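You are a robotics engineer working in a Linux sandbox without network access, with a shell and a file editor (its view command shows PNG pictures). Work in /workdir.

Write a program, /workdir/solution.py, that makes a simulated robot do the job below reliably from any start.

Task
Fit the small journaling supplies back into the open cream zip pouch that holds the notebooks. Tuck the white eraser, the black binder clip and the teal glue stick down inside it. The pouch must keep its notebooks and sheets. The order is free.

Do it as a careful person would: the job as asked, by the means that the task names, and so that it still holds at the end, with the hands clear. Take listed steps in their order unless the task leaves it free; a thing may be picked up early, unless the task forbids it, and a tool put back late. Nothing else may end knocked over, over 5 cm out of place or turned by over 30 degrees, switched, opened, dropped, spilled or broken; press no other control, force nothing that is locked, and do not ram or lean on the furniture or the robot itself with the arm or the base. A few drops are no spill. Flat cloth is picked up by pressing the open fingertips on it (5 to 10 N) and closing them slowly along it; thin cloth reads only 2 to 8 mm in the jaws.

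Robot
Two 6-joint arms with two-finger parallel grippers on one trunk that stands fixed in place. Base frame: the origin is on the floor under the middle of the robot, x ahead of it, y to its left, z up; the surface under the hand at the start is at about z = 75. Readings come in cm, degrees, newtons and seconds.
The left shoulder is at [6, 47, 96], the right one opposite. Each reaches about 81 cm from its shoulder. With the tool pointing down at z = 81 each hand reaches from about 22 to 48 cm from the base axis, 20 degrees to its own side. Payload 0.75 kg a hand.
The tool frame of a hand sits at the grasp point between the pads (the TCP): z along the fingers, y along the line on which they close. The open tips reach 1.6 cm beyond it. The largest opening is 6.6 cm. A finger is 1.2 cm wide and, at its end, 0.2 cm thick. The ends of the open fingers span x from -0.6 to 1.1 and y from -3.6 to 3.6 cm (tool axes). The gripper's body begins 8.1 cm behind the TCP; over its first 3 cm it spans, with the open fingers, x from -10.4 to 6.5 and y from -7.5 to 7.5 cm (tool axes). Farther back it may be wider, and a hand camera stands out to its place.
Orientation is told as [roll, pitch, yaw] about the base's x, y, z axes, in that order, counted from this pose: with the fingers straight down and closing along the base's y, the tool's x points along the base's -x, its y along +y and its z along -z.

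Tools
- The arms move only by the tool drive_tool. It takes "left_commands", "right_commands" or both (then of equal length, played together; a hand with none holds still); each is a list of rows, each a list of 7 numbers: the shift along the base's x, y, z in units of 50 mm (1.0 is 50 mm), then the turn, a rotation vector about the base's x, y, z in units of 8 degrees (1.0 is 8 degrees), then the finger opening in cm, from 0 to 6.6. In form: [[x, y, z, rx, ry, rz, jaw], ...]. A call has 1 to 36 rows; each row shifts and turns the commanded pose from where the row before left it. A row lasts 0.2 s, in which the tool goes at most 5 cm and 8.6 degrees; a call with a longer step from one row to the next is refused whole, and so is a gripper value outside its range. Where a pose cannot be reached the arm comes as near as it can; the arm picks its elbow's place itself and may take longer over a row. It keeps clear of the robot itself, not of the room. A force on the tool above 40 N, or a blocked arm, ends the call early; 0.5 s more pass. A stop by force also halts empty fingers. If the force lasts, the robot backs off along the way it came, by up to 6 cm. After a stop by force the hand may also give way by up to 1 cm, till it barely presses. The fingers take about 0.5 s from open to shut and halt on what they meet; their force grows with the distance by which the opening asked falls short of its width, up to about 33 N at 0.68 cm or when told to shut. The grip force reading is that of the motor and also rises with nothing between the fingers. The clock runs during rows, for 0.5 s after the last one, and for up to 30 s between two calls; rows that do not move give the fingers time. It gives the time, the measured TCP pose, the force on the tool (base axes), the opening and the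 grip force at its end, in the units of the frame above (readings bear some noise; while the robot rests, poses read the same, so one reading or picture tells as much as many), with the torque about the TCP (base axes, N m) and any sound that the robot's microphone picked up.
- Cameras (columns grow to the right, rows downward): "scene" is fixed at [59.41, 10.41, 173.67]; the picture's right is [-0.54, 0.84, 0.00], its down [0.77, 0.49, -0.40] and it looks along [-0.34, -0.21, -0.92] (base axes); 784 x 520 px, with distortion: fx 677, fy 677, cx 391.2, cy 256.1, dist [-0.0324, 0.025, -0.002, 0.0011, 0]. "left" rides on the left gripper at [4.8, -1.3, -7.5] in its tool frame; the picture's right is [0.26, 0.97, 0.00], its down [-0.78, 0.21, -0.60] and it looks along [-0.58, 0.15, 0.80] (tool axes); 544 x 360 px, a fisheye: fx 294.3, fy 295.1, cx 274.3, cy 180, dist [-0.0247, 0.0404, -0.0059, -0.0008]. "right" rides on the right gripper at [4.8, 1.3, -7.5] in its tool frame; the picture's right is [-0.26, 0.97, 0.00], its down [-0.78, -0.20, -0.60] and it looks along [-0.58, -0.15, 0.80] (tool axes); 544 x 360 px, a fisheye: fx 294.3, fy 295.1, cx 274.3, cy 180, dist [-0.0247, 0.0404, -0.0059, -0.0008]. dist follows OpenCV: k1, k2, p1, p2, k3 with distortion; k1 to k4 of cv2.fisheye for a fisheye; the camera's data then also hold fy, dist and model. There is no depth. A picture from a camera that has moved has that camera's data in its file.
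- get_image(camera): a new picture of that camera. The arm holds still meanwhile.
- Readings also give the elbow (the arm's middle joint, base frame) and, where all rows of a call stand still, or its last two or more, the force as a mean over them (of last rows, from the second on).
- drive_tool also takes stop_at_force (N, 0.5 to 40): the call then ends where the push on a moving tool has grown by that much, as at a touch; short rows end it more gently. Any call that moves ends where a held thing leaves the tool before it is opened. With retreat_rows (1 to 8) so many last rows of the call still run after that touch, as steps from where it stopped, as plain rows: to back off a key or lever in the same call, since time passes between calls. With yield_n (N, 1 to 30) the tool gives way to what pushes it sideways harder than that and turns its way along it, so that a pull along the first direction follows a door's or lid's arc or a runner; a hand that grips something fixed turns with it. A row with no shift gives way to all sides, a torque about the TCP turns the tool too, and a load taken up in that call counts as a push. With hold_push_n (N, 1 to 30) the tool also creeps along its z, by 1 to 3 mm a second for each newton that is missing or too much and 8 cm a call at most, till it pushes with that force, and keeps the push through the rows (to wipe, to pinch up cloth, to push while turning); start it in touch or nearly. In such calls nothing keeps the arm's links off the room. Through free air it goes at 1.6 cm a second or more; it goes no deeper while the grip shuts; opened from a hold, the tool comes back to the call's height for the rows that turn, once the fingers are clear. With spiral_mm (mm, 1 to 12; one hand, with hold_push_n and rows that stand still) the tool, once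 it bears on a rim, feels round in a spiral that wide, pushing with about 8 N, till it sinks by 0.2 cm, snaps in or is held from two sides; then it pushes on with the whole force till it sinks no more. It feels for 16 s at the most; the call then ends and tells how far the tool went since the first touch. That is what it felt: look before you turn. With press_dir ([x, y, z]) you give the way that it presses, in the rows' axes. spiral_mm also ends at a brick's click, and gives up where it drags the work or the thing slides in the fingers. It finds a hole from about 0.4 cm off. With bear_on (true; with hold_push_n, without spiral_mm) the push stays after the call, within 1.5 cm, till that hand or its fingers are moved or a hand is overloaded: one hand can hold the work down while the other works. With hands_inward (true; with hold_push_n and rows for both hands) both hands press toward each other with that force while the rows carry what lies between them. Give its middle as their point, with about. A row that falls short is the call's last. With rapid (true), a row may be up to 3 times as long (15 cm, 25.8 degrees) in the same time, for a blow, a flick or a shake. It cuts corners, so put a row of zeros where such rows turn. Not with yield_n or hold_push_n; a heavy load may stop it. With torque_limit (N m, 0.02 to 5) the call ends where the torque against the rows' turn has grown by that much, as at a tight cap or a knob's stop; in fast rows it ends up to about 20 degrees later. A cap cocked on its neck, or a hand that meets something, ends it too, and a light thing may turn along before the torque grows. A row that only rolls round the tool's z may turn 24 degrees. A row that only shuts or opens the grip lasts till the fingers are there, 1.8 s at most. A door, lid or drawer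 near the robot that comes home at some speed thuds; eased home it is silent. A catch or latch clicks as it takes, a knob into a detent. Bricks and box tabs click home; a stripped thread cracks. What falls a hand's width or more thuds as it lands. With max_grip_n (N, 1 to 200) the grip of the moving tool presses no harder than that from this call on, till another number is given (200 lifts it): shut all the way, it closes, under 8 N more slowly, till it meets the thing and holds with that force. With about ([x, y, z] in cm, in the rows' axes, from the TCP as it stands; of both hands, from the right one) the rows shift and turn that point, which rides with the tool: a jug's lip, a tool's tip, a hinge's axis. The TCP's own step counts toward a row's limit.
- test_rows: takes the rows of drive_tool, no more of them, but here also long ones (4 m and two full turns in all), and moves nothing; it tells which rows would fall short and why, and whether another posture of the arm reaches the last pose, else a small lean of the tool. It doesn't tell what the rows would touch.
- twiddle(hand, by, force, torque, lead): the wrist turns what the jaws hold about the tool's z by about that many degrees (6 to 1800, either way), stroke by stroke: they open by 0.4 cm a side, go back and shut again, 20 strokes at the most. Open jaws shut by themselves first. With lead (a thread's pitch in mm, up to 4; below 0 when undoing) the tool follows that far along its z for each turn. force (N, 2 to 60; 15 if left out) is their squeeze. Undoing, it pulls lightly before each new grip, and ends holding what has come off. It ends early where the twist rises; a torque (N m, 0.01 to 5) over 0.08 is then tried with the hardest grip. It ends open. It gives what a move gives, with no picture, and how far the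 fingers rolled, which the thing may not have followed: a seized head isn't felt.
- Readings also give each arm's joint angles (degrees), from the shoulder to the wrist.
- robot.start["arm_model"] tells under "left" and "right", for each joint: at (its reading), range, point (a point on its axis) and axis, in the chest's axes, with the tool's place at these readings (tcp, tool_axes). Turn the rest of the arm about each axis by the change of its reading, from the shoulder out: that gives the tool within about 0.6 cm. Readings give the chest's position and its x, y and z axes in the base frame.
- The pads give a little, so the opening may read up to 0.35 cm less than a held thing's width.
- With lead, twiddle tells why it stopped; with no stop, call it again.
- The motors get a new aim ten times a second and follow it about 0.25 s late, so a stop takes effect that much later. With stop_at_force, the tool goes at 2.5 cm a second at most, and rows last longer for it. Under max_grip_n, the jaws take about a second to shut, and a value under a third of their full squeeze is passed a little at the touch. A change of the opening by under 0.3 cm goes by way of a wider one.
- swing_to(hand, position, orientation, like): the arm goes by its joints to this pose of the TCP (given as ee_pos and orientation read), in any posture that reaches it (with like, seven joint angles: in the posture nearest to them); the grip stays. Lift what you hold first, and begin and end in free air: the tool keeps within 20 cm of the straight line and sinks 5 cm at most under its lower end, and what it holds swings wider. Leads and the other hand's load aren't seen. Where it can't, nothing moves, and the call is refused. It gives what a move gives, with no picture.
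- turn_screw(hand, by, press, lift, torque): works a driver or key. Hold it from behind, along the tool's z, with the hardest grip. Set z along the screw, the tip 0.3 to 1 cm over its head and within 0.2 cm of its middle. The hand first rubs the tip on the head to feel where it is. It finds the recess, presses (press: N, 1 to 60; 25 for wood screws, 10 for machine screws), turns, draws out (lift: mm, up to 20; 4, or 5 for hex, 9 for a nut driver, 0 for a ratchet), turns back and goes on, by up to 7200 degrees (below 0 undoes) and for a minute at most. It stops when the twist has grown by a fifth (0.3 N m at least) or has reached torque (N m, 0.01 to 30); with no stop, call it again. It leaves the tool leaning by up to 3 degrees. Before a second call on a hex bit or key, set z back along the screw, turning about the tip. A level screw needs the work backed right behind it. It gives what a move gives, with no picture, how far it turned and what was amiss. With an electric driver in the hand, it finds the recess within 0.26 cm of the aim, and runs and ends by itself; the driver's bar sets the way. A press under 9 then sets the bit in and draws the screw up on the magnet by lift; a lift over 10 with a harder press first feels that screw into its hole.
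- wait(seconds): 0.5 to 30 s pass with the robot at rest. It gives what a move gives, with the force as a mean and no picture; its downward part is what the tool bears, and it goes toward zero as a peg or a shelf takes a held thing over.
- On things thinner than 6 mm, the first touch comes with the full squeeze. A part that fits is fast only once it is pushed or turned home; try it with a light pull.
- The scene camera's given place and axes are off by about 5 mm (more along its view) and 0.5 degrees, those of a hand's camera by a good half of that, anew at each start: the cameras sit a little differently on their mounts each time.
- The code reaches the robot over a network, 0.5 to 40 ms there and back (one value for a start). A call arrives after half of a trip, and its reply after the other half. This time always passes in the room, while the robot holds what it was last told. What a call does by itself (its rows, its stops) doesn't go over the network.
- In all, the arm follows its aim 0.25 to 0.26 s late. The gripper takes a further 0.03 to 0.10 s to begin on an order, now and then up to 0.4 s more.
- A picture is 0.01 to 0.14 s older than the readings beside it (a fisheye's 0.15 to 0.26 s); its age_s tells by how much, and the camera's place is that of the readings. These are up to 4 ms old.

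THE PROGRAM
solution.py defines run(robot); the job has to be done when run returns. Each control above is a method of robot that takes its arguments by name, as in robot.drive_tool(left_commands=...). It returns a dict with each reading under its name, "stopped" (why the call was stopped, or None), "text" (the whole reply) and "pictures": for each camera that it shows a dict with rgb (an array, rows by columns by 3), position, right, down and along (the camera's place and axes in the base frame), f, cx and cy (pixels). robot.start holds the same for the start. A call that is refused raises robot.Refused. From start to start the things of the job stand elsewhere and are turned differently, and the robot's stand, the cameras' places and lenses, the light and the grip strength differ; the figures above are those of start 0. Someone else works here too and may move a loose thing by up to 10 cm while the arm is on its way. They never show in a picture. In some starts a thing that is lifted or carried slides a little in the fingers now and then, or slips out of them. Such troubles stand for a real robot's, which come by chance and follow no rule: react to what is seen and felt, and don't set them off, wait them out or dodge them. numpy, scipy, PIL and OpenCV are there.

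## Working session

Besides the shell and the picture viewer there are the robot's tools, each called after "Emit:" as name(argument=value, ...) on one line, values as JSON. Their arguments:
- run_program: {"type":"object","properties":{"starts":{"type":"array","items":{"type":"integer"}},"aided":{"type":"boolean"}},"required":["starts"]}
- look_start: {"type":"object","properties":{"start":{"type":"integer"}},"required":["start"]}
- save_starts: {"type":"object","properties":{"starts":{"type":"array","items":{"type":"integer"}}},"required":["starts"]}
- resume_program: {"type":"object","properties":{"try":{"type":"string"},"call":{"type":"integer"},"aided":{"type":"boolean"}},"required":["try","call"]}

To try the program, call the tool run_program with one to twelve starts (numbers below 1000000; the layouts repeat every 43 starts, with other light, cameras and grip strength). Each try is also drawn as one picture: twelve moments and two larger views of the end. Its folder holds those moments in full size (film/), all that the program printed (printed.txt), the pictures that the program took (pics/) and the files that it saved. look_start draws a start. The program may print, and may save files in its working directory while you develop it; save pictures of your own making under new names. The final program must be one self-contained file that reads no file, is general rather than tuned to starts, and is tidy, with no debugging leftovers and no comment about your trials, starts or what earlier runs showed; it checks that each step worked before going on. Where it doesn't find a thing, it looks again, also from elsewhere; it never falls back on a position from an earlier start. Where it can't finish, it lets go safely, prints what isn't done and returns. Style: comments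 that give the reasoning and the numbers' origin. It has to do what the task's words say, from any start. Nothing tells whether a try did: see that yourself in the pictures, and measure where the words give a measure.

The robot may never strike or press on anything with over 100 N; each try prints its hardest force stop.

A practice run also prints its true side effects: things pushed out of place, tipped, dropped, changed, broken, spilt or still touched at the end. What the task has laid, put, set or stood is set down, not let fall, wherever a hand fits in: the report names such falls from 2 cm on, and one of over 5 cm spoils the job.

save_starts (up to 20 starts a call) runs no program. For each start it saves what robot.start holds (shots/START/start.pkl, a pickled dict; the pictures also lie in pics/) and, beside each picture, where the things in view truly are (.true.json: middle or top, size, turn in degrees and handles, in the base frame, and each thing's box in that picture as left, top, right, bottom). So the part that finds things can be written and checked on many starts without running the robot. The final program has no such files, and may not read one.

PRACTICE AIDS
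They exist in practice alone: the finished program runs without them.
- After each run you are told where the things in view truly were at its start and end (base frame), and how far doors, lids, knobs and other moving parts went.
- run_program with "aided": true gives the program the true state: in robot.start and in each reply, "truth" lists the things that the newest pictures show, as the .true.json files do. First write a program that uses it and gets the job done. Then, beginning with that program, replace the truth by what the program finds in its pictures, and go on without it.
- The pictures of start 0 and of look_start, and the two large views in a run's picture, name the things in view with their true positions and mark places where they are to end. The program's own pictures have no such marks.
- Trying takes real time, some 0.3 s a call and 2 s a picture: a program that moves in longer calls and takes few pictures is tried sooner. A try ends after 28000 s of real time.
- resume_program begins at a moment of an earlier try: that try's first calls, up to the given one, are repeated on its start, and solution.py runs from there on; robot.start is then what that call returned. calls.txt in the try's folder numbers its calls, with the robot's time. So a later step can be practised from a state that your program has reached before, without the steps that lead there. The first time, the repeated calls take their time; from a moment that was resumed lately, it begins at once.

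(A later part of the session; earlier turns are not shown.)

```bash
cd /workdir && cat parts/50_job.py
```

```text
# ---------------------------------------------------------------- grasps

class Trouble(Exception):
    """A step did not work; the job tidies up and tries again."""


class Impasse(Trouble):
    """Trouble that another try is unlikely to cure."""


def standing(pose):
    return abs(pose.axes[2, 0]) > 0.7


class Grasp:
    """A way to take a thing: the tool's pose, the opening, and how awkward it is."""

    def __init__(self, pose, opening, cost, back):
        self.pose, self.opening, self.cost = pose, opening, cost
        self.back = back    # from the grasp to where the approach begins


def grasps(supply, pose, for_pouch):
    """The grasps of a thing at this pose.

    The gaps in the pouch are slits, so each thing has to go in end first, hanging below the
    fingers. One that lies is taken at its near end with the hand tilted by about 40 degrees;
    rolled over and tilted by 50, the hand then holds it upright and its camera looks down.
    Grasps that are not for the pouch only serve to move a thing to a better place."""
    length = supply.size[0]
    if standing(pose):
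        for heading, (tilt, cost) in product(range(0, 360, 10), ((50, 0), (58, 3)) if for_pouch else ((50, 0), (20, 2), (0, 2))):
            # 1 cm below the top the pads lie on the cap's straight side, and stay above the rim later.
            tcp = pose.origin + (length / 2 - 1.0) * UP + 0.05 * level(heading)
            yield Grasp(Pose(tcp, hand_axes(heading, tilt, tilt > 45)), OPEN, cost, 6 * UP)
        return
    width = supply.extent(pose.axes, level(pose.heading + 90))
    if for_pouch:    # the clip only by its spine: the thin handles have to lead the way
        holds = [(0, 0.6 - length / 2)] + [(180, length / 2 - 0.6)] * (supply is not CLIP)
        tilts, leans = ((38, 0), (32, 3)), [0]
    else:
        holds = list(product((0, 180), [-1.8] if supply is CLIP else [0, -1.8, 1.8]))
        tilts, leans = ((15, 0), (0, 1), (30, 1), (-15, 3)), (0, -12, 12)
    for (flip, along), (tilt, cost), skew, lean, spare in product(holds, tilts, (0, -14, 14), leans, (3.8, 2.0)):
        heading, opening = pose.heading + flip + skew, min(OPEN, width + spare)
        axes = turn(level(heading) * lean) @ hand_axes(heading, tilt)
        tcp = pose.place([along, 0, 0]) - axes @ [0.35, 0, 1.0]    # the middle of the pads' last 1.2 cm
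        tips = grid_points([-0.2, 1.0], [-opening / 2, opening / 2], [1.6]) @ axes.T
        yield Grasp(Pose(at_height(tcp, TABLE + 0.1 - tips[:, 2].min()), axes), opening,
                    cost + abs(skew) / 2 + abs(lean) + 3 * (3.8 - spare) + abs(along) * (not for_pouch),
                    5 * UP - level(heading) * max(tilt, 0) / 12)    # so that the camera keeps the thing in view


class Load:
    """A thing in the jaws; its pose is in tool axes."""

    def __init__(self, supply, pose):
        self.supply, self.pose = supply, pose
        self.corners = pose.place(supply.corners)
        self.down = pose.axes[:, 0] * np.sign(pose.axes[:, 0] @ pose.origin)
        self.foot = pose.origin + self.down * supply.size[0] / 2
        self.tilt = bearing([self.down[2], -self.down[0]])    # of the hand, when the thing hangs upright


# ---------------------------------------------------------------- the job

POUCH_QUALITY = 0.3    # the least that its rim gets in a clear view
# Where to look from above when the scene camera gives no lead: each look takes in 25 by 30 cm.
SURVEY = [np.array([x, y, TABLE + 1]) for x, y in product((30, 48), (0, -22, 22, -40, 40))]

# Where the foot of each thing enters the mouth, and where it then goes down, in the pouch's frame.
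# The notebooks fill the middle. The glue stick fits the gap between their near ends (x = -7.2)
# and the beak; on the way it passes over a tab that stands 0.6 cm proud. The flat things fit
# between the notebooks (y = -2.3) and the loose sheets along the right wall, which give way
# when the foot pushes them from inside. A foot higher than -0.3 would pass over the rim.
ROUTES = {GLUE: np.array([(-6.3, 0.2, -0.55), (-8.25, 0.2, -1.15)]),
          ERASER: np.array([(0.8, -0.3, -1.2), (0.8, -3.4, -1.6)]),
          CLIP: np.array([(-3.2, -1.2, -1.65), (-3.2, -3.4, -1.65)])}
HOP = 0.45    # the flat things enter this far above a notebook, the yellow and the grey one
HOVER = np.array([-4.5, 0.2, 1.3])    # with the foot here, a third of the rim shows past the fingers
# Once in its gap, the glue stick goes back against the books: the wall under the beak slopes
# inward, and a foot that runs along it drags the canvas down.
SNUG = 0.6


class Job:
    def __init__(self, robot):
        self.robot = robot
        self.arms = [Arm(robot, "left"), Arm(robot, "right")]
        self.pouch = None
        self.left_out = list(ROUTES)
        self.on_table = {}    # supply: the pose at which it was last seen
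        self.failed_grasps = []
        self.scene = None
        self.random = np.random.default_rng(0)

    # ------------------------------------------------------------ finding

    def look_at_scene(self):
        for arm in self.arms:
            if not arm.load:
                arm.park()
        self.scene = Picture(self.robot.get_image(camera="scene")["pictures"]["scene"])

    def look_down(self, spot):
        """A picture of this spot from as close as a hand can safely get.

        It looks aslant by some 25 degrees, since the lamp is mirrored in what lies right below,
        and each time from another side, in case something was in the way."""
        choices = []
        free = [arm for arm in self.arms if not arm.load]
        for arm, swivel, (tilt, camera_up) in product(free, range(-90, 91, 30), ((0, False), (50, True))):
            axes = hand_axes(bearing(spot - arm.shoulder) + swivel, tilt, camera_up)
            pose = Pose(UP * (CLEAR_HEIGHT - arm.lowest(Pose(np.zeros(3), axes))), axes)
            camera = pose @ arm.mount
            ray = camera.axes @ [0, -0.25, 1]    # the fingers hide the picture's lower half
            ray *= (spot[2] - camera.origin[2]) / ray[2]
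            pose = pose.shifted(spot - camera.origin - ray)
            if arm.ease(pose) > 0 and pose.origin[0] > 15:
                effort = np.abs(arm.inverse(pose) - arm.q).max() / 60 + abs(swivel) / 60 - min(arm.ease(pose), 15) / 5
                choices.append((effort + self.random.uniform(0, 2), arm, pose))
        if choices:
            _, arm, pose = min(choices, key=lambda choice: choice[0])
            arm.jaw = OPEN
            self.travel(arm, pose)
            return arm.look()

    def find_pouch(self):
        pictures = chain([self.scene], (self.look_down(at_height(spot + 10 * AHEAD, RIM)) for spot in SURVEY[5:]))
        for picture in filter(None, pictures):
            found = search(picture, POUCH_SHAPE, POUCH_REST, 2, 3000)
            if self.pouch:    # once its mouth is bent, it may match as well the wrong way round
                found = [seen for seen in found if abs(wrap(seen.pose.heading - self.pouch.heading)) < 110]
                found.append(refit(picture, POUCH_SHAPE, self.pouch, 0.5, 0.1, 0.1, 2))
            seen = max(found, key=lambda seen: seen.quality)
            if seen.quality > POUCH_QUALITY:
                self.pouch = Pose.upright(at_height(seen.pose.origin, RIM), seen.pose.heading)
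                return
        raise Impasse("the pouch is not to be seen")

    def candidates(self, picture, supply):
        """Sightings of a supply, the best first, set level on the table. Not in or on the pouch."""
        found = []
        for rank, rest in enumerate(supply.rests):
            for seen in search(picture, supply.shape, rest, 5 - 3 * rank):
                ray = seen.pose.origin - picture.camera.origin
                spot = picture.camera.origin + ray * (rest.origin[2] - picture.camera.origin[2]) / ray[2]
                seen.pose = Pose.upright(at_height(spot, 0), 0 if standing(rest) else seen.pose.heading) @ rest
                seen.quality -= 0.08 * rank * (supply is ERASER)    # flat or on edge, it looks much the same
                sight = np.linspace(spot, spot + ray * (BOOKS - spot[2]) / ray[2], 8)
                if (min(block.distance(spot) for block in [PLATFORM, *pouch_blocks(self.pouch)]) > 0.5
                        and pouch_blocks(self.pouch)[0].distance(sight) > -0.3
                        and min(np.linalg.norm(spot - arm.shoulder) for arm in self.arms) < 76):
                    found.append(seen)
        return sorted(filter(supply.likely, found), key=lambda seen: -seen.quality - seen.relief / 2)

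    def glare(self):
        """Where the lamp's reflection blinds the scene camera."""
        ground = grid_points(np.arange(20, 60), np.arange(-35, 35), [TABLE]).reshape(40, 70, 3)
        brightness = cv2.blur(sample(self.scene.rgb, self.scene.pixels(ground)).min(-1), (7, 7))
        return ground.reshape(-1, 3)[brightness.argmax()]

    def locate(self, supply):
        """Leads come from the scene camera; only a hand's close look is believed."""
        self.look_at_scene()
        self.find_pouch()
        from_scene = self.candidates(self.scene, supply)
        sure = [seen.pose for seen in from_scene[:1] if supply.certain(seen)]
        leads = ([pose.origin for pose in sure]
                 + [pose.origin for other, pose in self.on_table.items() if other is supply]
                 + [self.glare()] + [seen.pose.origin for seen in from_scene[:3]] + SURVEY)
        visited = []
        while leads and len(visited) < 18:
            spot = leads.pop(0)
            if sum(np.linalg.norm((spot - other)[:2]) < 5 for other in visited) > 1:
                continue
            visited.append(spot)
            picture = self.look_down(spot)
            for seen in self.candidates(picture, supply)[:1] if picture else []:
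                agrees = any(alike(pose, seen.pose, 4, 20) for pose in sure)
                if (agrees or supply.certain(seen)) and np.linalg.norm((seen.pose.origin - spot)[:2]) < 10:
                    self.on_table = {other: self.sharpened(other, near.pose) for other in self.left_out if other is not supply
                                     for near in self.candidates(picture, other)[:1] if other.certain(near)}
                    return self.sharpened(supply, seen.pose)
                leads.insert(0, seen.pose.origin)
        raise Impasse("it is not to be seen")

    def sharpened(self, supply, pose):
        """A hand's camera places a thing up to 3 cm off; the scene camera, if it shows it, half that."""
        seen = fit(self.scene, supply.shape, pose, np.diag([1.4, 1.4, 0.1]), [3 * UP])
        return Pose(at_height(seen.pose.origin, pose.origin[2]), pose.axes) if supply.certain(seen) else pose

    # ------------------------------------------------------------ planning

    def clearance(self, points):
        things = [Block(pose, -supply.size / 2, supply.size / 2) for supply, pose in self.on_table.items()]
        return min(block.distance(points) for block in [PLATFORM, *pouch_blocks(self.pouch), *things])

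    def comfort(self, arm, grasp):
        """How much room the joints and the hand have all along the approach; None if too little."""
        start = grasp.pose.shifted(grasp.back)
        ease = min(arm.ease(grasp.pose), arm.ease(start), arm.ease(arm.raised(start)) + 6)
        if ease < 3:
            return None
        outline = np.vstack([HAND_BODY, finger_points(grasp.opening)])
        room = self.clearance(np.vstack([grasp.pose.shifted(shift).place(outline) for shift in (0, grasp.back / 2, grasp.back, 4 * UP)]))
        # From one side the window's glare may hide a thing that shows well from another.
        failures = sum(alike(failed, grasp.pose, 3, 25) for failed in self.failed_grasps)
        return min(ease, 15) + 8 * min(room, 2.5) - grasp.cost - 13 * failures if room > 0.6 else None

    def hanging_axes(self, arm, load):
        """Tool axes that hold the load upright over the pouch, or None where the arm cannot.

        The flat things have to face the wall. The round one may face any way, best aslant,
        where the fingers leave most of the mouth in view."""
        route = ROUTES[load.supply]
        best_heading, swivels = (55, range(-40, 45, 10)) if load.supply is GLUE else (88, (0, -8, 8, -16))
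        choices = []
        for swivel, steeper in product(swivels, (0, 5)):
            axes = hand_axes(self.pouch.heading - arm.side * (best_heading + swivel), np.clip(load.tilt, 42, 60) + steeper, True)
            poses = [Pose(self.pouch.place(at_height(spot, rise)) - axes @ load.foot, axes)
                     for spot, rise in ((route[0], 3), (route[1], -6.5))]
            ease = min(map(arm.ease, [*poses, self.lookout(load, axes)]))
            if ease > 1:
                choices.append((min(ease, 12) - abs(swivel) / (10 if load.supply is GLUE else 3) - steeper, axes))
        return max(choices, key=lambda choice: choice[0])[1] if choices else None

    def lookout(self, load, axes):
        """Short of the pouch by so much that its whole mouth shows above the fingers."""
        short = level(bearing(axes[:, 2])) * (10 if load.supply is GLUE else 8)
        return Pose(self.pouch.place([-1.5, 0, CLEAR_HEIGHT - RIM]) - short - axes @ load.foot, axes)

    def plans(self, supply, pose, for_pouch, plain=False):
        """(comfort, arm, grasp), the best first."""
        found, reaches = [], {}
        for arm, grasp in product(self.arms, grasps(supply, pose, for_pouch)):
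            if plain and grasp.cost > 3:
                continue
            load = Load(supply, grasp.pose.inverse() @ pose)
            key = arm, round(load.tilt / 3)
            if for_pouch and key not in reaches:
                reaches[key] = self.hanging_axes(arm, load) is not None
            if reaches.get(key, True) and (comfort := self.comfort(arm, grasp)) is not None:
                found.append((comfort, arm, grasp))
        return sorted(found, key=lambda plan: -plan[0])

    def free_spots(self, near):
        """Bare table in front of the robot, where the scene picture shows no sharp edge; nearest first."""
        disc = grid_points(np.arange(-4.5, 5, 0.3), np.arange(-4.5, 5, 0.3), [0]).reshape(32, 32, 3)
        sharpness = np.linalg.norm(self.scene.layer(1.5)[1][..., :2], axis=-1)
        spots = [at_height(near, TABLE), *grid_points(range(27, 44, 4), range(-24, 25, 6), [TABLE])]
        costs = [np.linalg.norm((spot - near)[:2]) / 4 + 150 * (sample(sharpness, self.scene.pixels(spot + disc)) > 0.6).mean()
                 * (np.linalg.norm((spot - near)[:2]) > 3) for spot in spots]
        return [spots[index] for index in np.argsort(costs) if self.clearance(spots[index] + 0.5 * UP) > 6.5]

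    def plan_move(self, supply, pose):
        """A grasp, and a pose to set the thing down at from which it can be taken for the pouch."""
        moves = self.plans(supply, pose, False)
        moves = [plan for arm in self.arms for flip in (True, False)
                 for plan in [plan for plan in moves if plan[1] is arm and (plan[2].pose.axes[:, 1] @ pose.axes[:, 1] > 0) == flip][:2]]
        best = None
        for rank, spot in enumerate(self.free_spots(pose.origin)):
            for spin in range(0, 360, 360 if standing(pose) else 30):
                target = Pose(at_height(spot, pose.origin[2]), turn(UP * spin) @ pose.axes)
                for comfort, arm, grasp in moves:
                    there = target @ pose.inverse() @ grasp.pose
                    after = self.comfort(arm, Grasp(there, grasp.opening, 0, 4 * UP))
                    if after is not None and (plans := self.plans(supply, target, True, plain=True)):
                        # Better well in from the table's edge, which can lie as far out as x = 21.
                        merit = comfort + after + 2 * plans[0][0] - rank / 2 - max(0, 33 - spot[0])
                        if not best or merit > best[0]:
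                            best = merit, arm, grasp, there
            if best and rank > 8:
                break
        return best[1:] if best else None

    # ------------------------------------------------------------ handling

    def travel(self, arm, goal):
        for other in self.arms:
            if other is not arm:
                other.park()
        arrived = arm.swing(arm.inverse(arm.raised(goal))) and arm.line(goal, step=2)
        self.check_grip(arm)
        if not arrived:
            raise Trouble("the arm was stopped on its way")

    def check_grip(self, arm):
        if arm.load and arm.gap < 0.6:
            arm.load = None
            raise Trouble("it slipped out of the fingers")

    def take(self, supply, pose, arm, grasp):
        """Close in under the hand's camera, which errs just as the fingers do, and grip."""
        grip = pose.inverse() @ grasp.pose
        self.failed_grasps.append(grasp.pose)    # until the jaws hold it
        arm.jaw = grasp.opening
        self.travel(arm, grasp.pose.shifted(grasp.back))
        planned = pose.origin
        # Once it is found, little is asked: close up, the hand shades it; bare table gets under 0.1.
        for share, doubt, least in ((0.4, 1.5, 0.75 * supply.quality), (0, 0.5, 0.22), (0, 0.3, 0.22)):
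            seen = refit(arm.look(), supply.shape, pose, doubt, doubt, 1 + doubt, 1 + 4 * doubt, 6000)
            if seen.quality < least or np.linalg.norm(seen.pose.origin - planned) > 4:
                raise Trouble("it is no longer where it was")
            pose = seen.pose
            goal = (pose @ grip).shifted(share * grasp.back)
            if arm.miss(goal) > 0.3 and not arm.line(goal, step=1.0 if share else 0.4):
                raise Trouble("the fingers met something")
        if not standing(pose):    # the camera's mount may be 0.5 cm off, half the eraser's height
            arm.line(arm.pose.shifted(-0.7 * UP), step=0.4)
        arm.set_jaws(0)
        held = arm.pose.inverse() @ pose
        # The jaws draw it to their middle and turn it square to the pads.
        square = np.argmax(np.abs(held.axes[1]))
        twist = np.cross(held.axes[:, square] * np.sign(held.axes[1, square]), LEFT) if supply is not GLUE else held.axes[1, 0] * np.cross(LEFT, held.axes[:, 0])
        held = Pose(held.origin * [1, 0, 1], turn(np.degrees(twist)) @ held.axes)
        width = supply.size[1 if supply is GLUE else square]
        if not width - 0.65 < arm.gap < width + 0.25:    # the pads give by up to 0.35 cm
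            raise Trouble("the grip is not sound")
        arm.load, arm.source = Load(supply, held), arm.pose
        self.failed_grasps.pop()
        arm.line(arm.pose.shifted(3 * UP), step=1)
        self.check_grip(arm)

    def let_go(self, arm):
        """Open just enough to free the thing, and draw back along the fingers."""
        arm.load = None
        arm.set_jaws(min(OPEN, arm.gap + 0.9))
        back = -arm.pose.axes[:, 2]
        arm.line(arm.pose.shifted(2 * back + UP), arm.pose.shifted(3 * back + 5 * UP), step=1)
        arm.jaw = OPEN

    def set_down(self, arm, goal):
        self.travel(arm, goal.shifted(2 * UP))
        arm.line(goal.shifted(-2 * UP), step=0.5, give=0.6)
        self.let_go(arm)

    def fetch(self, supply):
        """The arm that now holds the supply ready for the pouch, or None if it only moved it."""
        pose = self.locate(supply)
        direct = self.plans(supply, pose, True)
        move = None if direct and direct[0][0] > 12 else self.plan_move(supply, pose)
        if move:
            arm, grasp, there = move
            self.take(supply, pose, arm, grasp)
            self.set_down(arm, there)
            return None
        if not direct:
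            raise Impasse("no hand can get at it")
        _, arm, grasp = direct[0]
        self.take(supply, pose, arm, grasp)
        return arm

    def check_load(self, arm, picture):
        """It may have slid or turned in the jaws: see where it is now."""
        self.check_grip(arm)
        load, axes = arm.load, arm.pose.axes.T
        seen = fit(picture.unmasked(), load.supply.held_shape, arm.pose @ load.pose,
                   axes * [[0.5], [0.2], [0.5]], axes * [[1], [5], [1]], 6000)
        if seen.quality > 0.75 * load.supply.quality:
            arm.load = Load(load.supply, arm.pose.inverse() @ seen.pose)

    def better_view(self, arm, picture, pouch):
        """The hand's pose, a little shifted, from which the most of the rim shows."""
        room = cv2.distanceTransform(np.pad(np.uint8(picture.free[1:-1, 1:-1]), 1), cv2.DIST_L2, 3)
        shifts = grid_points(range(-6, 7), range(-6, 7), (0, 2))
        pixels = picture.pixels(pouch.place([*RIM_LEFT, *RIM_RIGHT]) - shifts[:, None])
        merits = np.minimum(sample(room, pixels) / 10, 1).mean(1) - 0.015 * np.linalg.norm(shifts, axis=1)
        poses = (arm.pose.shifted(shift) for shift in shifts[np.argsort(-merits)])
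        return next((pose for pose in poses if arm.ease(pose) > 0), arm.pose)

    def reckon(self, arm, seen):
        """The pouch's pose in this arm's own reckoning, which is some degrees and centimetres off.

        The seen tilt, and most of the turn, is the wrist's error. It is undone about the load's
        foot, whose place in the pouch's frame the picture tells truly."""
        foot = arm.pose.place(arm.load.foot)
        heading = self.pouch.heading + 0.3 * wrap(seen.pose.heading - self.pouch.heading)
        return Pose.upright(foot - turn(UP * heading) @ seen.pose.local(foot), heading)

    def sight_pouch(self, arm):
        """Bring the load over the mouth. Gives the tool's axes for the way in, and the pouch's pose."""
        for _ in range(3):
            axes = self.hanging_axes(arm, arm.load)
            if axes is None:
                raise Impasse("the pouch is out of this arm's reach")
            self.travel(arm, self.lookout(arm.load, axes))
            picture = arm.look()
            seen = refit(picture, POUCH_SHAPE, self.pouch, 1.3, 0.8, 2.5, 2.5, 8000)
            if seen.in_view < 0.9:
                arm.line(self.better_view(arm, picture, seen.pose), step=2)
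                seen = refit(arm.look(), POUCH_SHAPE, seen.pose, 0.6, 0.6, 2, 2, 8000)
            if seen.quality > POUCH_QUALITY and seen.in_view > 0.6:
                # The arm's error changes by a centimetre on the way there, so look once more.
                hover = Pose(self.reckon(arm, seen).place(HOVER) - axes @ arm.load.foot, axes)
                arm.line(hover.shifted(2 * UP), hover, step=1.5)
                picture = arm.look()
                self.check_load(arm, picture)
                seen = fit(picture, POUCH_SHAPE, seen.pose, 0.7 * np.eye(3), np.diag([1.5, 1.5, 2]), 8000)
                if seen.quality > POUCH_QUALITY:
                    return axes, self.reckon(arm, seen)
            self.look_at_scene()
            self.find_pouch()
        raise Trouble("the pouch does not show clearly")

    def tuck(self, arm):
        """Lead the load's foot into the mouth, across the tops of the books, and down beside them."""
        supply = arm.load.supply
        entry, spot = ROUTES[supply]
        onward = level(bearing(spot - entry))
        axes, pouch = self.sight_pouch(arm)

        def foot_at(place):
            return Pose(pouch.place(place) - axes @ arm.load.foot, axes)

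        def foot():
            return pouch.local(arm.pose.place(arm.load.foot))

        arm.creep(foot_at(at_height(entry, 0.7)))
        if supply is GLUE:
            if not arm.line(foot_at(entry), step=0.3, give=0.6):
                raise Trouble("it meets something in the mouth")
        else:
            # The picture tells a flat thing's height only to 0.5 cm, so its foot feels for the books.
            # What the picture got wrong lies along the line of sight.
            touched = not arm.bob(entry[2] - HOP - 1.8 - foot()[2], give=0.5)
            error = foot()[2] - (entry[2] - HOP)
            if not touched or abs(error) > 1.3:
                raise Trouble("the notebooks are not where they seemed")
            sight = axes @ (arm.load.foot - arm.mount.origin)
            pouch = pouch.shifted(sight * error / sight[2])
            arm.bob(HOP)
        for _ in range(5):
            self.check_grip(arm)
            arm.creep(foot_at(spot))
            if arm.bob(min(spot[2], -1.2) - 1.6 - foot()[2], give=0.5):
                break
            spot = at_height(spot + 0.4 * onward, min(foot()[2] + HOP, -0.8))
            arm.bob(HOP)
        else:
            arm.creep(foot_at(at_height(entry, -0.6)))
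            raise Trouble("it finds no gap")
        if supply is GLUE:
            for attempt in range(3):
                back = spot - SNUG * (1 + attempt / 2) * onward
                arm.line(foot_at(at_height(back, -3.6)), step=0.7)
                arm.line(foot_at(at_height(back, 0.5 - 0.3 * attempt + (axes @ arm.load.foot)[2])), step=0.6, give=1.1)
                if self.sinks(arm):
                    break
        else:
            arm.line(foot_at(at_height(spot, -0.3 + (axes @ arm.load.foot)[2])), step=0.4, give=0.9)
        self.let_go(arm)

    def sinks(self, arm):
        """Open the jaws, and feel whether the load has slid down out of them. If not, hold it again."""
        width = arm.gap
        arm.set_jaws(width + 0.9)
        arm.set_jaws(max(0, width - 0.9))
        if arm.gap < max(0.6, width - 0.5):
            return True
        arm.set_jaws(0)
        return False

    def confirm(self, supply):
        """The glue stick's cap has to show in the beak. The flat things sink out of sight,
        so they count as in when they do not show on the table beside their way in."""
        self.look_at_scene()
        self.find_pouch()
        if supply is GLUE:
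            beak = grid_points(np.arange(-9.5, -6.5, 0.2), np.arange(-1, 1.5, 0.2), [0])
            if (sample(self.scene.layer(0.8)[0], self.scene.pixels(self.pouch.place(beak))[None]) @ TEAL > 0.5).mean() < 0.03:
                raise Trouble("its cap does not show in the pouch")
            return
        beside = at_height(self.pouch.place([ROUTES[supply][0, 0], -8, 0]), TABLE + 1)
        for picture in filter(None, [self.scene, self.look_down(beside)]):
            if any(supply.certain(seen) and np.linalg.norm(seen.pose.origin - beside) < 9 for seen in self.candidates(picture, supply)):
                raise Trouble("it went down outside the pouch")

    def recover(self):
        for arm in self.arms:
            if not arm.load and arm.jaw < OPEN:
                arm.set_jaws(min(OPEN, max(arm.jaw, arm.gap + 1.5)))
            arm.rise()

    def stow(self, supply):
        """Try up to six times; then put back whatever is still held."""
        hopeless = 0
        for _ in range(6):
            try:
                arm = next((arm for arm in self.arms if arm.load), None) or self.fetch(supply)
                if arm:
                    self.tuck(arm)
                    self.confirm(supply)
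                    self.left_out.remove(supply)
                    return
            except (Trouble, self.robot.Refused) as trouble:
                print(f"{supply.name}: {trouble}")
                self.recover()
                hopeless += isinstance(trouble, Impasse)
                if hopeless == 2:
                    break
        for arm in self.arms:
            if arm.load:
                self.set_down(arm, arm.source)


def run(robot):
    job = Job(robot)
    # The glue stick goes first: once the others have pushed the notebooks about, its gap squeezes it out.
    # What fails gets a second round, when the others are out of its way.
    for supply in [GLUE, ERASER, CLIP] * 2:
        if supply in job.left_out:
            job.stow(supply)
    job.look_at_scene()
    names = ", ".join(supply.name for supply in job.left_out)
    print(f"Not in the pouch: {names}." if names else "All three are in the pouch.")
```

```bash
cd /workdir && cat parts/10_geometry.py parts/15_vision.py parts/17_things.py; cat dev/tail.py
```

```text
from copy import copy
from itertools import chain, product

import cv2
import numpy as np
from scipy.linalg import block_diag
from scipy.spatial import ConvexHull
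from scipy.spatial.transform import Rotation

# ---------------------------------------------------------------- geometry (cm, degrees)

AHEAD, LEFT, UP = np.eye(3)
FINGERS_DOWN = np.diag([-1.0, 1.0, -1.0])    # the tool's axes at orientation [0, 0, 0]
TABLE = 75.0


def turn(vector):
    """Rotation matrix of a rotation vector in degrees."""
    return cv2.Rodrigues(np.radians(np.asarray(vector, float)))[0]


def turn_between(old, new):
    return Rotation.from_matrix(new @ old.T).as_rotvec(degrees=True)


def level(heading):
    return turn(UP * heading) @ AHEAD


def bearing(vector):
    return np.degrees(np.arctan2(vector[1], vector[0]))


def wrap(angle):
    return (angle + 180) % 360 - 180


def at_height(point, z):
    return np.array([point[0], point[1], z])


def hand_axes(heading, tilt=0, camera_up=False):
    """Fingers leaning by tilt from straight down toward the heading, closing level.

    The hand's camera is then on the underside; half a roll brings it to the top."""
    return turn(UP * heading) @ turn(-LEFT * tilt) @ FINGERS_DOWN @ turn(UP * 180 * camera_up)


class Pose:
    """Where a rigid thing is: its origin and its axes (columns) in the base frame."""

    def __init__(self, origin, axes):
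        self.origin, self.axes = np.asarray(origin, float), axes

    @classmethod
    def upright(cls, origin, heading):
        return cls(origin, turn(UP * heading))

    @property
    def heading(self):
        return bearing(self.axes[:, 0])

    def place(self, points):
        return np.asarray(points, float) @ self.axes.T + self.origin

    def local(self, points):
        return (np.asarray(points, float) - self.origin) @ self.axes

    def inverse(self):
        return Pose(self.local(np.zeros(3)), self.axes.T)

    def shifted(self, shift):
        return Pose(self.origin + shift, self.axes)

    def __matmul__(self, other):
        return Pose(self.place(other.origin), self.axes @ other.axes)


def alike(one, other, distance, angle):
    return np.linalg.norm(one.origin - other.origin) < distance and np.linalg.norm(turn_between(one.axes, other.axes)) < angle


def grid_points(xs, ys, zs):
    return np.array([(x, y, z) for x in xs for y in ys for z in zs], float)


class Block:
    """An upright box that the hand has to keep clear of."""

    def __init__(self, pose, low, high):
        self.pose, self.low, self.high = pose, np.array(low, float), np.array(high, float)

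    def distance(self, points):
        local = self.pose.local(points)
        outside = np.maximum(self.low - local, local - self.high)
        return (np.linalg.norm(np.maximum(outside, 0), axis=-1) + np.minimum(outside.max(-1), 0)).min()


# The plate that carries the two arms, as the scene camera shows it.
PLATFORM = Block(Pose.upright([0, 0, 0], 0), [-25, -62, 0], [17, 62, 83.3])



# ---------------------------------------------------------------- seeing

# What sets a surface off from its surroundings, as weights on the logarithms of red, green and
# blue. Only differences across an edge are used, so exposure and colour cast drop out. The wooden
# table is richer in red than in blue by a logarithm of about 0.4, in light and in shade alike;
# white, black and steel are not. Glossy black mirrors the wood, so its darkness has to count too.
GREY, BLACK, PALE = np.array([[-4, 0, 4], [-4.5, -0.5, 3.5], [-1.5, 0, 3.5]])
TEAL, YELLOW, PLAIN = np.array([[-2, 2, 0], [1.5, 1.5, -3], [0, 0, 0]])


class Picture:
    """A picture with its camera's model. A hand's own fingers and load are blanked out."""

    def __init__(self, shot, blanks=()):
        u, _, v = np.linalg.svd(np.transpose([shot["right"], shot["down"], shot["along"]]))
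        self.camera = Pose(shot["position"], u @ v)
        self.focal, self.centre = np.array([shot["f"], shot["fy"]]), np.array([shot["cx"], shot["cy"]])
        self.lens, self.fisheye = np.array(shot["dist"], float), shot["model"] == "fisheye"
        self.rgb = np.asarray(shot["rgb"], np.float32)
        self.free = np.ones(self.rgb.shape[:2], np.float32)
        for corners in blanks:
            hull = cv2.convexHull(np.int32(self.pixels(corners)))
            cv2.fillConvexPoly(self.free, hull, 0)
            cv2.polylines(self.free, [hull], True, 0, 16)    # the camera's mount is some 3 mm off
        self.layers = {}

    def unmasked(self):
        whole = copy(self)
        whole.free, whole.layers = np.ones_like(self.free), {}
        return whole

    def pixels(self, points):
        x, y, z = np.moveaxis(self.camera.local(points), -1, 0)
        k = self.lens
        if self.fisheye:
            radius = np.hypot(x, y) + 1e-9
            angle = np.minimum(np.arctan2(radius, z), 1.5)
            scale = angle * np.polyval([*k[::-1], 1], angle ** 2) / radius
            return np.stack([x * scale, y * scale], -1) * self.focal + self.centre
        x, y = x / z, y / z
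        r2 = x * x + y * y
        scale = np.polyval([k[4], k[1], k[0], 1], r2) + 2 * (k[2] * y + k[3] * x)
        return np.stack([x * scale + k[3] * r2, y * scale + k[2] * r2], -1) * self.focal + self.centre

    def pixels_per_cm(self, point):
        return self.focal[0] / np.linalg.norm(point - self.camera.origin)

    def layer(self, blur):
        """At this blur: the log colours, and each edge's sharpness with its doubled direction."""
        if blur not in self.layers:
            smooth = cv2.GaussianBlur(self.rgb, (0, 0), blur)
            down, right = np.gradient(smooth, axis=(0, 1))
            energy = (right ** 2 + down ** 2).sum(2) + 1e-6
            # Measured against the steepest slope nearby, an edge peaks at 1 whatever its contrast.
            # The floor, a slope of 1 to 4 grey levels across the blur, keeps grain and wood figure out.
            floor = 3 * ((0.7 + smooth.mean(2) / 85) / blur) ** 2
            window = cv2.getStructuringElement(cv2.MORPH_ELLIPSE, (2 * round(2 * blur + 1) + 1,) * 2)
            scale = self.free / (cv2.dilate(energy, window) + floor)
            edges = np.dstack([(right ** 2 - down ** 2).sum(2) * scale, 2 * (right * down).sum(2) * scale, self.free])
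            self.layers[blur] = np.log(smooth + 12), edges
        return self.layers[blur]

    def probe(self, outline, origins, axes, blur, reach=0.15):
        """Per pose and outline point: how sharp an edge runs along it and how well the tone steps
        across it (both -1 to 1), the colour reach cm inside, whether it is in view, and its length."""
        colours, edges = self.layer(blur)
        points, steps, tones = outline
        at, ahead = (self.pixels(origins[:, None] + p @ axes.transpose(0, 2, 1)) for p in (points, points + steps))
        length = np.linalg.norm(ahead - at, axis=-1) + 1e-9
        inward = (ahead - at)[..., ::-1] * [1, -1] / length[..., None]
        edge = sample(edges, at)
        sharp = edge[..., 0] * (inward[..., 0] ** 2 - inward[..., 1] ** 2) + edge[..., 1] * 2 * inward.prod(-1)
        inward *= max(1.5 * blur + 0.5, reach * self.pixels_per_cm(origins[0]))
        inside, outside = sample(colours, at + inward), sample(colours, at - inward)
        return sharp, np.tanh(((inside - outside) * tones).sum(-1)), inside, edge[..., 2], length

    def support(self, outline, origins, axes, blur):
        """Per pose and outline point: its support (-1 to 1), whether it is in view, and its length."""
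        sharp, contrast, _, in_view, length = self.probe(outline, origins, axes, blur)
        return np.where(outline[2].any(1), 0.65 * sharp + 0.35 * contrast * in_view, sharp), in_view, length


def sample(image, pixels):
    return cv2.remap(image, np.float32(pixels), None, cv2.INTER_LINEAR)


class Solid:
    """A convex part of a thing, of one tone."""

    def __init__(self, corners, tone):
        hull = ConvexHull(corners)
        self.planes, self.tone = hull.equations, tone
        # Each edge once per face it bounds, running anticlockwise as seen from outside that face.
        ends, faces = [], []
        for face, (triangle, neighbours) in enumerate(zip(hull.points[hull.simplices], hull.neighbors)):
            sense = int(np.sign(np.cross(triangle[1] - triangle[0], triangle[2] - triangle[0]) @ self.planes[face, :3]))
            ends += [[triangle[(k + sense) % 3], triangle[(k - sense) % 3]] for k in range(3)]
            faces += [[face, neighbour] for neighbour in neighbours]
        self.ends, self.faces = np.array(ends), np.array(faces)
        normals = self.planes[self.faces, :3]
        self.creases = ((normals[:, 0] * normals[:, 1]).sum(1) < 0.65) & (self.faces[:, 0] < self.faces[:, 1])

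    def contour(self, eye):
        front = (self.planes @ [*eye, 1] > 0)[self.faces]
        return ([(start, end, self.tone, 1) for start, end in self.ends[front[:, 0] & ~front[:, 1]]]
                + [(start, end, PLAIN, 0.7) for start, end in self.ends[front.all(1) & self.creases]])

    def hides(self, points, eye):
        normals = self.planes[:, :3].T
        rate = (eye - points) @ normals + 1e-9
        crossing = -(points @ normals + self.planes[:, 3] + 0.04) / rate
        return np.where(rate < 0, crossing, 0).max(1) < np.where(rate > 0, crossing, 1).min(1)


def polyline(points, tone, weight=1):
    """Fixed lines of a shape; seen from above, the toned surface lies to their left."""
    points = np.array(points, float)
    return [(start, end, tone, weight) for start, end in zip(points, points[1:])]


class Shape:
    """What a thing looks like: the contours of its solids, and fixed lines.

    bends are the ways in which a soft thing yields: functions that tell how far each point moves."""

    def __init__(self, solids=(), lines=(), bends=()):
        self.solids, self.lines, self.bends = solids, list(lines), bends

    def bent(self, outline, amounts):
        points, steps, tones = outline
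        return points + sum(amount[:, None, None] * bend(points) for amount, bend in zip(amounts.T, self.bends)), steps, tones

    def outline(self, eye, count):
        """Points spread evenly over the lines as seen from eye, with their directions and tones."""
        lines = self.lines + [line for solid in self.solids for line in solid.contour(eye)]
        starts, ends, tones, weights = map(np.array, zip(*lines))
        lengths = weights * np.linalg.norm(np.cross(ends - starts, eye - starts), axis=1) / ((eye - starts) ** 2).sum(1)
        totals = np.cumsum([0, *lengths])
        place = np.interp((np.arange(count) + 0.5) / count * totals[-1], totals, np.arange(len(totals)))
        line = place.astype(int)
        steps = (ends - starts)[line]
        points = starts[line] + steps * (place - line)[:, None]
        shown = ~np.any([np.zeros(count, bool), *(solid.hides(points, eye) for solid in self.solids)], 0)
        return points[shown], 0.02 * (steps / lengths[line, None] * weights[line, None] * totals[-1] / count)[shown], tones[line][shown]


class Sighting:
    """A shape at a pose in a picture.

    quality is the mean support for its outline. Clutter often matches two or three sides of a
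    thing, so relief tells how the weakest quarter of its first solid's outline stands out."""

    def __init__(self, picture, shape, pose, amounts):
        outline = shape.bent(shape.outline(pose.local(picture.camera.origin), 160), amounts[None])
        view = outline, pose.origin[None], pose.axes[None], max(0.8, round(0.04 * picture.pixels_per_cm(pose.origin)))
        support, in_view, _ = picture.support(*view)
        self.pose, self.in_view, self.amounts = pose, in_view.mean(), amounts
        self.quality, self.relief = support.mean() / max(self.in_view, 0.3), 0
        if shape.solids:
            tone = shape.solids[0].tone
            own = (outline[2] == tone).all(1) & (in_view > 0.5)
            contrast, colours = (values[own] for values in picture.probe(*view, 0.35)[1:3])
            # Teal stands out from wood as grey does. On its own scale it reads 0.65 or more, grey 0.2 at most.
            right_colour = (colours @ TEAL > 0.5) == np.array_equal(tone, TEAL)
            self.relief = np.sort([0, *contrast * right_colour])[:own.sum() // 4 + 1].mean()


def fit(picture, shape, guess, shifts, turns, effort=3000):
    """The pose near guess whose outline the picture supports best.

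    shifts and turns are rows of vectors (cm, degrees): the ways in which the guess may be wrong,
    each as long as its standard deviation. A swarm of poses is drawn from them and then bred,
    on a less and less blurred picture."""
    ways = block_diag(shifts, turns, np.eye(len(shape.bends)))
    random = np.random.default_rng(0)
    swarm = random.normal(size=(effort, len(ways))) * random.uniform(0.3, 1.3, (effort, 1))
    scale = picture.pixels_per_cm(guess.origin)
    # A step of 1 cm, of 20 degrees or of 2 bends moves an outline by about 1 cm.
    stride = np.minimum(1 / np.linalg.norm(ways / np.repeat([1, 20, 2], [3, 3, len(shape.bends)]), axis=1), 2)
    best = guess
    for width in np.geomspace(0.3, 0.02, 14):
        blur = max(0.8, round(width * scale * 0.6))
        change = swarm @ ways
        origins = guess.origin + change[:, :3]
        axes = Rotation.from_rotvec(change[:, 3:6], degrees=True).as_matrix() @ guess.axes
        outline = shape.outline(best.local(picture.camera.origin), 48 if width > 0.2 else 110)
        support, in_view, length = picture.support(shape.bent(outline, change[:, 6:]), origins, axes, blur)
        # Summed by length, so that matching all of a thing beats matching one face of it.
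        merit = ((support - 0.15 * in_view) * length).sum(1) / np.median(length.sum(1))
        order = np.argsort(0.006 * (swarm ** 2).sum(1) - merit)[:24]
        best = Pose(origins[order[0]], axes[order[0]])
        parent, one, other = swarm[order[random.integers(24, size=(3, effort // 10))]]
        swarm = np.vstack([swarm[order], parent + 0.6 * (one - other) + random.normal(size=parent.shape) * width * stride * 0.7])
    return Sighting(picture, shape, best, change[order[0], 6:])


def proposals(picture, shape, rest, count):
    """The likeliest poses on the whole table for a thing that rests like the pose rest.

    The picture is redrawn as seen from above, and the thing's outline slid over it at each heading."""
    cell, span = 0.3, 40
    points, steps, tones = shape.outline(rest.local(rest.origin + 300 * UP), 150)
    points, steps = rest.place(points)[tones.any(1)], steps[tones.any(1)] @ rest.axes.T
    tones = tones[tones.any(1)]
    middle = at_height(points.mean(0), 0)
    rest, points = rest.shifted(-middle), points - middle
    ground = np.stack(np.meshgrid(np.arange(18, 85, cell), np.arange(-58, 68, cell), [np.median(points[:, 2])]), -1)[:, :, 0]
    pixels = picture.pixels(ground)
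    colours = cv2.GaussianBlur(sample(picture.layer(0.8)[0], pixels), (0, 0), 0.8)
    in_view = cv2.erode(sample(picture.free, pixels), np.ones((5, 5)))
    slopes = {}
    for tone in np.unique(tones, axis=0):
        slope = np.float32(np.gradient(colours @ tone, axis=(1, 0)))
        slopes[tuple(tone)] = slope * in_view / np.sqrt((slope ** 2).sum(0) + 0.3 ** 2)
    headings, scores = np.arange(0, 360, 10), []
    for heading in headings:
        cells = np.round((points @ turn(UP * heading).T)[:, 1::-1] / cell).astype(int) + span
        inward = steps @ turn(UP * (heading + 90)).T / np.linalg.norm(steps, axis=1, keepdims=True)
        score = 0
        for tone, slope in slopes.items():
            for axis in (0, 1):
                kernel = np.zeros((2 * span + 1,) * 2, np.float32)
                np.add.at(kernel, tuple(cells.T), inward[:, axis] * (tones == tone).all(1))
                score = score + cv2.filter2D(slope[axis], -1, kernel, borderType=cv2.BORDER_CONSTANT)
        scores.append(score)
    best = np.max(scores, 0)
    peaks = np.argwhere(best == cv2.dilate(best, np.ones((17, 17))))
    peaks = sorted(map(tuple, peaks), key=lambda peak: -best[peak])[:count]
    # Which end is which often shows only in details that this coarse match leaves out.
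    return [[Pose.upright(at_height(ground[peak], 0), headings[np.argmax([score[peak] for score in scores])] + flip) @ rest
             for flip in (0, 180)] for peak in peaks]


def refit(picture, shape, guess, across, depth, tilt, spin, effort=3000):
    """A fit whose doubts lie across and along the line of sight, in tilt, and about the vertical."""
    ray = guess.origin - picture.camera.origin
    sight = np.linalg.svd([ray])[2]
    return fit(picture, shape, guess, sight * [[depth], [across], [across]], np.diag([tilt, tilt, spin]), effort)


def search(picture, shape, rest, count, effort=700):
    """Sightings all over the table, the best first. A hand's camera may point 2 to 6 degrees off."""
    depth, tilt = (1.0, 2.0) if picture.fisheye else (0.1, 0.1)
    found = [max((refit(picture, shape, guess, 0.5, depth, tilt, 8, effort) for guess in guesses), key=lambda seen: seen.quality)
             for guesses in proposals(picture, shape, rest, count)]
    return sorted(found, key=lambda seen: -seen.quality)


# ---------------------------------------------------------------- the things

def barrel(*rings):
    return [(x, radius * np.cos(angle), radius * np.sin(angle)) for x, radius in rings for angle in np.arange(20) * np.pi / 10]


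# A supply's frame sits in the middle of its bounding box. x runs along it, from the end that the
# jaws take to the foot that goes into the pouch first; y runs across the jaws.
GLUE_SHAPE = Shape([Solid(barrel((-4.85, 0.5), (-4.7, 1.0), (-4.35, 1.24), (-1.3, 1.24)), TEAL),
                    Solid(barrel((-1.3, 1.17), (4.85, 1.17)), GREY)])
# Between the black fingers, the eraser stands out by its brightness more than by its colour.
ERASER_SHAPE, HELD_ERASER_SHAPE = (Shape([Solid(grid_points([-3.1, 3.1], [-1.08, 1.08], [-0.6, 0.57]), tone)])
                                   for tone in (GREY, (GREY + 2 * PALE) / 3))
CLIP_PROFILE = [(-2.65, 0.81), (-1.15, 0.81), (-0.65, 0), (-1.15, -0.81), (-2.65, -0.81)]
CLIP_WIRE = np.array([(-0.65, 1.1, 0), (-0.15, 0.55, 0), (2.1, 0.6, -0.1), (2.58, 0.28, -0.15)])
CLIP_SHAPE = Shape([Solid([(x, y, z) for x, z in CLIP_PROFILE for y in (-1.6, 1.6)], BLACK)],
                   polyline([*CLIP_WIRE, *(CLIP_WIRE * [1, -1, 1])[::-1]], PLAIN, 0.6))


class Supply:
    """size: along x, y, z. rests: the ways it can stand or lie, the usual one first.
    quality: the least that its outline gets in a clear view."""

    def __init__(self, name, shape, size, rests, quality, held_shape=None):
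        self.name, self.shape, self.size, self.quality = name, shape, np.array(size), quality
        self.held_shape = held_shape or shape
        self.rests = [Pose(UP * (TABLE + self.extent(turn(spin), UP) / 2), turn(spin)) for spin in rests]
        self.corners = grid_points(*np.outer(self.size, [-0.5, 0.5]))

    def extent(self, axes, direction):
        return np.abs(direction @ axes) @ self.size

    def certain(self, seen):
        return seen.in_view > 0.85 and seen.quality > self.quality and seen.relief > 0.3

    def likely(self, seen):
        return seen.quality > 0.75 * self.quality and seen.relief > 0.12


GLUE = Supply("glue stick", GLUE_SHAPE, (9.7, 2.45, 2.45), [LEFT * 90, UP * 0], 0.4)
ERASER = Supply("eraser", ERASER_SHAPE, (6.2, 2.2, 1.2), [UP * 0, AHEAD * 90], 0.48, HELD_ERASER_SHAPE)
CLIP = Supply("binder clip", CLIP_SHAPE, (5.3, 3.2, 1.65), [UP * 0], 0.28)

# The pouch's frame sits in the middle of its mouth; x runs toward the zip's slider. The rim is
# a pale band 0.55 cm wide round the lens-shaped mouth; the yellow notebook marks the middle.
RIM, BOOKS = 87.5, 85.85    # heights of the rim and of the tallest notebook
RIM_X = [-10.6, -9, -7, -5, -2.5, 0, 2.5, 4.5, 6, 7.3, 8.7]
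RIM_LEFT = np.transpose([RIM_X, [0.46, 0.99, 1.97, 2.54, 2.83, 2.97, 3.19, 3.26, 2.86, 1.84, 0.42], np.zeros(11)])
RIM_RIGHT = np.transpose([RIM_X, [0.3, -0.27, -1.73, -2.66, -3.31, -3.6, -3.38, -2.78, -1.94, -0.91, 0.12], np.zeros(11)])


def band(line):
    """Both borders of the rim along one side, the inner one without the ends where the sides meet."""
    across = np.cross(np.gradient(line, axis=0), UP)
    across *= 0.28 / np.linalg.norm(across, axis=1, keepdims=True)
    return polyline(line + across, PALE, 0.8) + polyline((line - across)[-2:0:-1], PALE)


def bulge(middle, side, shift):
    """The canvas gives way round this x, on one side (1 left, -1 right) or on both (0)."""
    def bend(points):
        x, y, z = points.T
        return np.outer(np.exp(-((x - middle) / 4.5) ** 2) * (z > -1) * (side * (y - 0.3) >= 0), shift)
    return bend


POUCH_SHAPE = Shape(
    lines=band(RIM_RIGHT) + band(RIM_LEFT[::-1]) + polyline(
        [(x, y, BOOKS - RIM) for x, y in ((7, 0.72), (-7.2, 0.72), (-7.2, -0.55), (7, -0.55))], YELLOW, 0.7),
    bends=[bulge(-3.5, 1, 0.5 * LEFT), bulge(-3.5, -1, 0.6 * LEFT), bulge(2.5, 1, 0.3 * LEFT), bulge(2.5, -1, 0.4 * LEFT),
           bulge(-11, 0, 0.4 * AHEAD), bulge(-11, 0, 0.3 * LEFT)])
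POUCH_REST = Pose.upright(UP * RIM, 0)


def pouch_blocks(pouch):
    """The body, and the narrow beak by which the rim overhangs it at the end without the slider."""
    return [Block(pouch, [-9, -3.7, TABLE - RIM], [11.5, 3.7, 0.2]), Block(pouch, [-11.4, -1.6, -8], [-9, 1.6, 0.2])]


# ======== development logging (not part of the solution)
import builtins, pickle, time as _time
_LOG=open('log.txt','w'); _REC=[]; _S={'n':0,'truth':{},'pic':None,'job':None}
def log(*a): builtins.print(*a,file=_LOG,flush=True)
def print(*a): builtins.print(*a); log('!!',*a)
_NAMES={id(GLUE_SHAPE):'glue stick',id(ERASER_SHAPE):'eraser',id(HELD_ERASER_SHAPE):'eraser',id(CLIP_SHAPE):'binder clip',id(POUCH_SHAPE):'canvas zip pouch'}
def _pp(p): return (p.origin.copy(),p.axes.copy())
def _tpouch():
    t=_S['truth'].get('canvas zip pouch')
    if t:
        k=np.array(t['corners']); P=Pose.upright(at_height(t['centre'],0),bearing(k[0]-k[1]+k[3]-k[2]))
        if 'TP' not in _S or np.linalg.norm(P.origin-_S['TP'].origin)>1.2: _S['TP']=P; log('  true pouch',P.origin.round(1),round(P.heading))
        return _S['TP']
def _where(n):
    t=_S['now'].get(n); P=_tpouch()
    return '' if not(t and P) else f"{n[:2]}{P.local(t['centre']).round(1)} t{t.get('tilt')} {t.get('foot_top_z')}"
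class _Robot:
    def __init__(s,r): s.r=r; s.start=r.start; s.Refused=r.Refused; s.t=0
    def drive_tool(s,**k):
        _S['n']+=1; o=s.r.drive_tool(**k); s.t=o['time_s']
        h='left' if 'left_commands' in k else 'right'; a=[a for a in _S['job'].arms if a.name==h][0]
        _REC.append(dict(kind='drive',n=_S['n'],who=[__import__('sys')._getframe(i).f_code.co_name for i in (2,3,4,5)],rows=len(k[h+'_commands']),cmd=a.commanded.origin.copy(),pos=np.array(o[h+'_ee_pos']),force=np.array(o[h+'_contact_force']),gap=o[h+'_finger_gap'],stop=o['stopped']))
        if o['stopped']: log('STOP',_S['n'],o['stopped'])
        return o
    def get_image(s,camera):
        _S['n']+=1; o=s.r.get_image(camera=camera); _S['pic']=f"{_S['n']:03d}_{camera}"
        _S['now']={t['name']:t for t in o.get('truth',[])}; _S['truth'].update(_S['now'])
        arm=[a for a in _S['job'].arms if a.name==camera]
        _REC.append(dict(kind='pic',pic=_S['pic'],truth=_S['now'],gap=arm[0].gap if arm else None,tool=_pp(arm[0].pose) if arm else None,load=(arm[0].load.supply.name,_pp(arm[0].load.pose)) if arm and arm[0].load else None,pouch=_pp(_S['job'].pouch) if _S['job'].pouch else None)); return o
_pinit=Picture.__init__
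def _pi(s,*a): _pinit(s,*a); s.name=_S['pic']
Picture.__init__=_pi
_search,_fit=search,fit; _depth=[0]
def search(picture,shape,rest,count,*a):
    _depth[0]+=1; r=_search(picture,shape,rest,count,*a); _depth[0]-=1; n=_NAMES[id(shape)]; t=_S['now'].get(n)
    _REC.append(dict(kind='search',pic=picture.name,name=n,rest=_pp(rest),found=[(_pp(x.pose),x.quality,x.in_view) for x in r]))
    return r
def fit(picture,shape,guess,shifts,turns,effort=3000):
    r=_fit(picture,shape,guess,shifts,turns,effort)
    if not _depth[0]:
        n=_NAMES[id(shape)]; who=__import__('sys')._getframe(1).f_code.co_name; who=__import__('sys')._getframe(2).f_code.co_name if who=='refit' else who
        _REC.append(dict(kind='fit',who=who,pic=picture.name,name=n,guess=_pp(guess),shifts=shifts,turns=turns,effort=effort,pose=_pp(r.pose),q=r.quality,v=r.in_view))
        log(f'  {picture.name} {who} {n[:2]} q{r.quality:.2f} r{r.relief:.2f} v{r.in_view:.2f} d{guess.local(r.pose.origin).round(1)} w{(turn_between(guess.axes,r.pose.axes)@guess.axes).round()}')
    return r
def _wrap(cls,name,before=None,after=None):
    f=getattr(cls,name)
    def g(s,*a,**k):
        if before: before(s,*a,**k)
        r=f(s,*a,**k)
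        if after: after(r,s,*a,**k)
        return r
    setattr(cls,name,g)
def _cand(r,s,picture,supply):
    t=_S['now'].get(supply.name)
    log(f'  {picture.name} cand {supply.name[:2]}',' '.join(f"{x.quality:.2f}/{x.relief:.2f}@{x.pose.origin[:2].round().astype(int)}"+('*' if t and np.linalg.norm((x.pose.origin-t['centre'])[:2])<4 else '') for x in r[:3]), f"true {t['centre']} {t['yaw']}" if t and supply is _S.get('sup') else '')
_wrap(Job,'candidates',after=_cand)
_wrap(Job,'locate',before=lambda s,sup:(_S.update(sup=sup),log(f'== {sup.name} t={s.robot.t}')),after=lambda r,s,sup:log('  located',r.origin.round(1),round(r.heading)))
_wrap(Job,'take',before=lambda s,sup,p,a,g:log(f'take {a.name} hd{bearing(g.pose.axes[:,2]):.0f} tilt{np.degrees(np.arccos(-g.pose.axes[2,2])):.0f} open{g.opening:.1f} cost{g.cost:.1f} comfort{s.comfort(a,g):.0f} q{a.inverse(g.pose).round()}'),
      after=lambda r,s,sup,p,a,g:log(f'  taken gap {a.gap} foot{a.load.foot.round(1)} tilt{a.load.tilt:.0f}'))
_wrap(Job,'set_down',before=lambda s,a,g:log('set_down',g.origin.round()))
_wrap(Job,'plan_move',before=lambda *a:_S.update(c=_time.process_time()),after=lambda r,*a:log('  plan_move',bool(r),round(_time.process_time()-_S['c'],1),'s'))
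def _sp(r,s,a):
    _S['P']=r[1]; log(f'tuck {a.name} q{a.q.round()} tilt{a.load.tilt:.0f} foot{a.load.foot.round(1)}'); _S['in']=a; _state(a,False)
def _state(a,look=True):
    if not a.load or not _S['truth'] and not _S.get('P'): return
    if look and _S['truth']: a.look()
    L=a.load; P=_S['P']; T=a.pose@L.pose
    log(f"   believed centre{(P.local(T.origin)+RIM*UP).round(1)} foot{(P.local(a.pose.place(L.foot))+RIM*UP).round(1)} | {_where(L.supply.name)} "+(' '.join(f"{m[:2]}{_tpouch().local(_S['now'][m]['centre'])[1]:.1f}" for m in ('kraft card','grey notebook','yellow notebook') if m in _S['now']) if _tpouch() else ''))
_wrap(Job,'sight_pouch',after=_sp)
_wrap(Arm,'bob',after=lambda r,a,*x,**k:(log('   sink',r) if k.get('give') else log('   hop'),_S.get('in') is a and _state(a)))
_wrap(Arm,'creep',after=lambda r,a,*x,**k:_S.get('in') is a and _state(a))
_wrap(Arm,'line',after=lambda r,a,*x,**k:k.get('give') and (log('   sink',r),_S.get('in') is a and _state(a)))
def _done(r,s,a):
    _S['in']=None
    if _S['truth']: a.look(); log('  END',' | '.join(filter(None,map(_where,('glue stick','eraser','binder clip')))),_S['truth']['canvas zip pouch']['centre'])
_wrap(Job,'tuck',after=_done)
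_wrap(Job,'sinks',after=lambda r,s,a:log('   gone',r,a.gap))
_wrap(Job,'recover',before=lambda s:_S.update({'in':None}))
_wrap(Job,'__init__',after=lambda r,s,robot:_S.update(job=s))
_run=run
def run(robot):
    _S['now']={}
    try: _run(_Robot(robot))
    finally: pickle.dump(_REC,open('rec.pkl','wb')); log('cpu',round(_time.process_time()))
```

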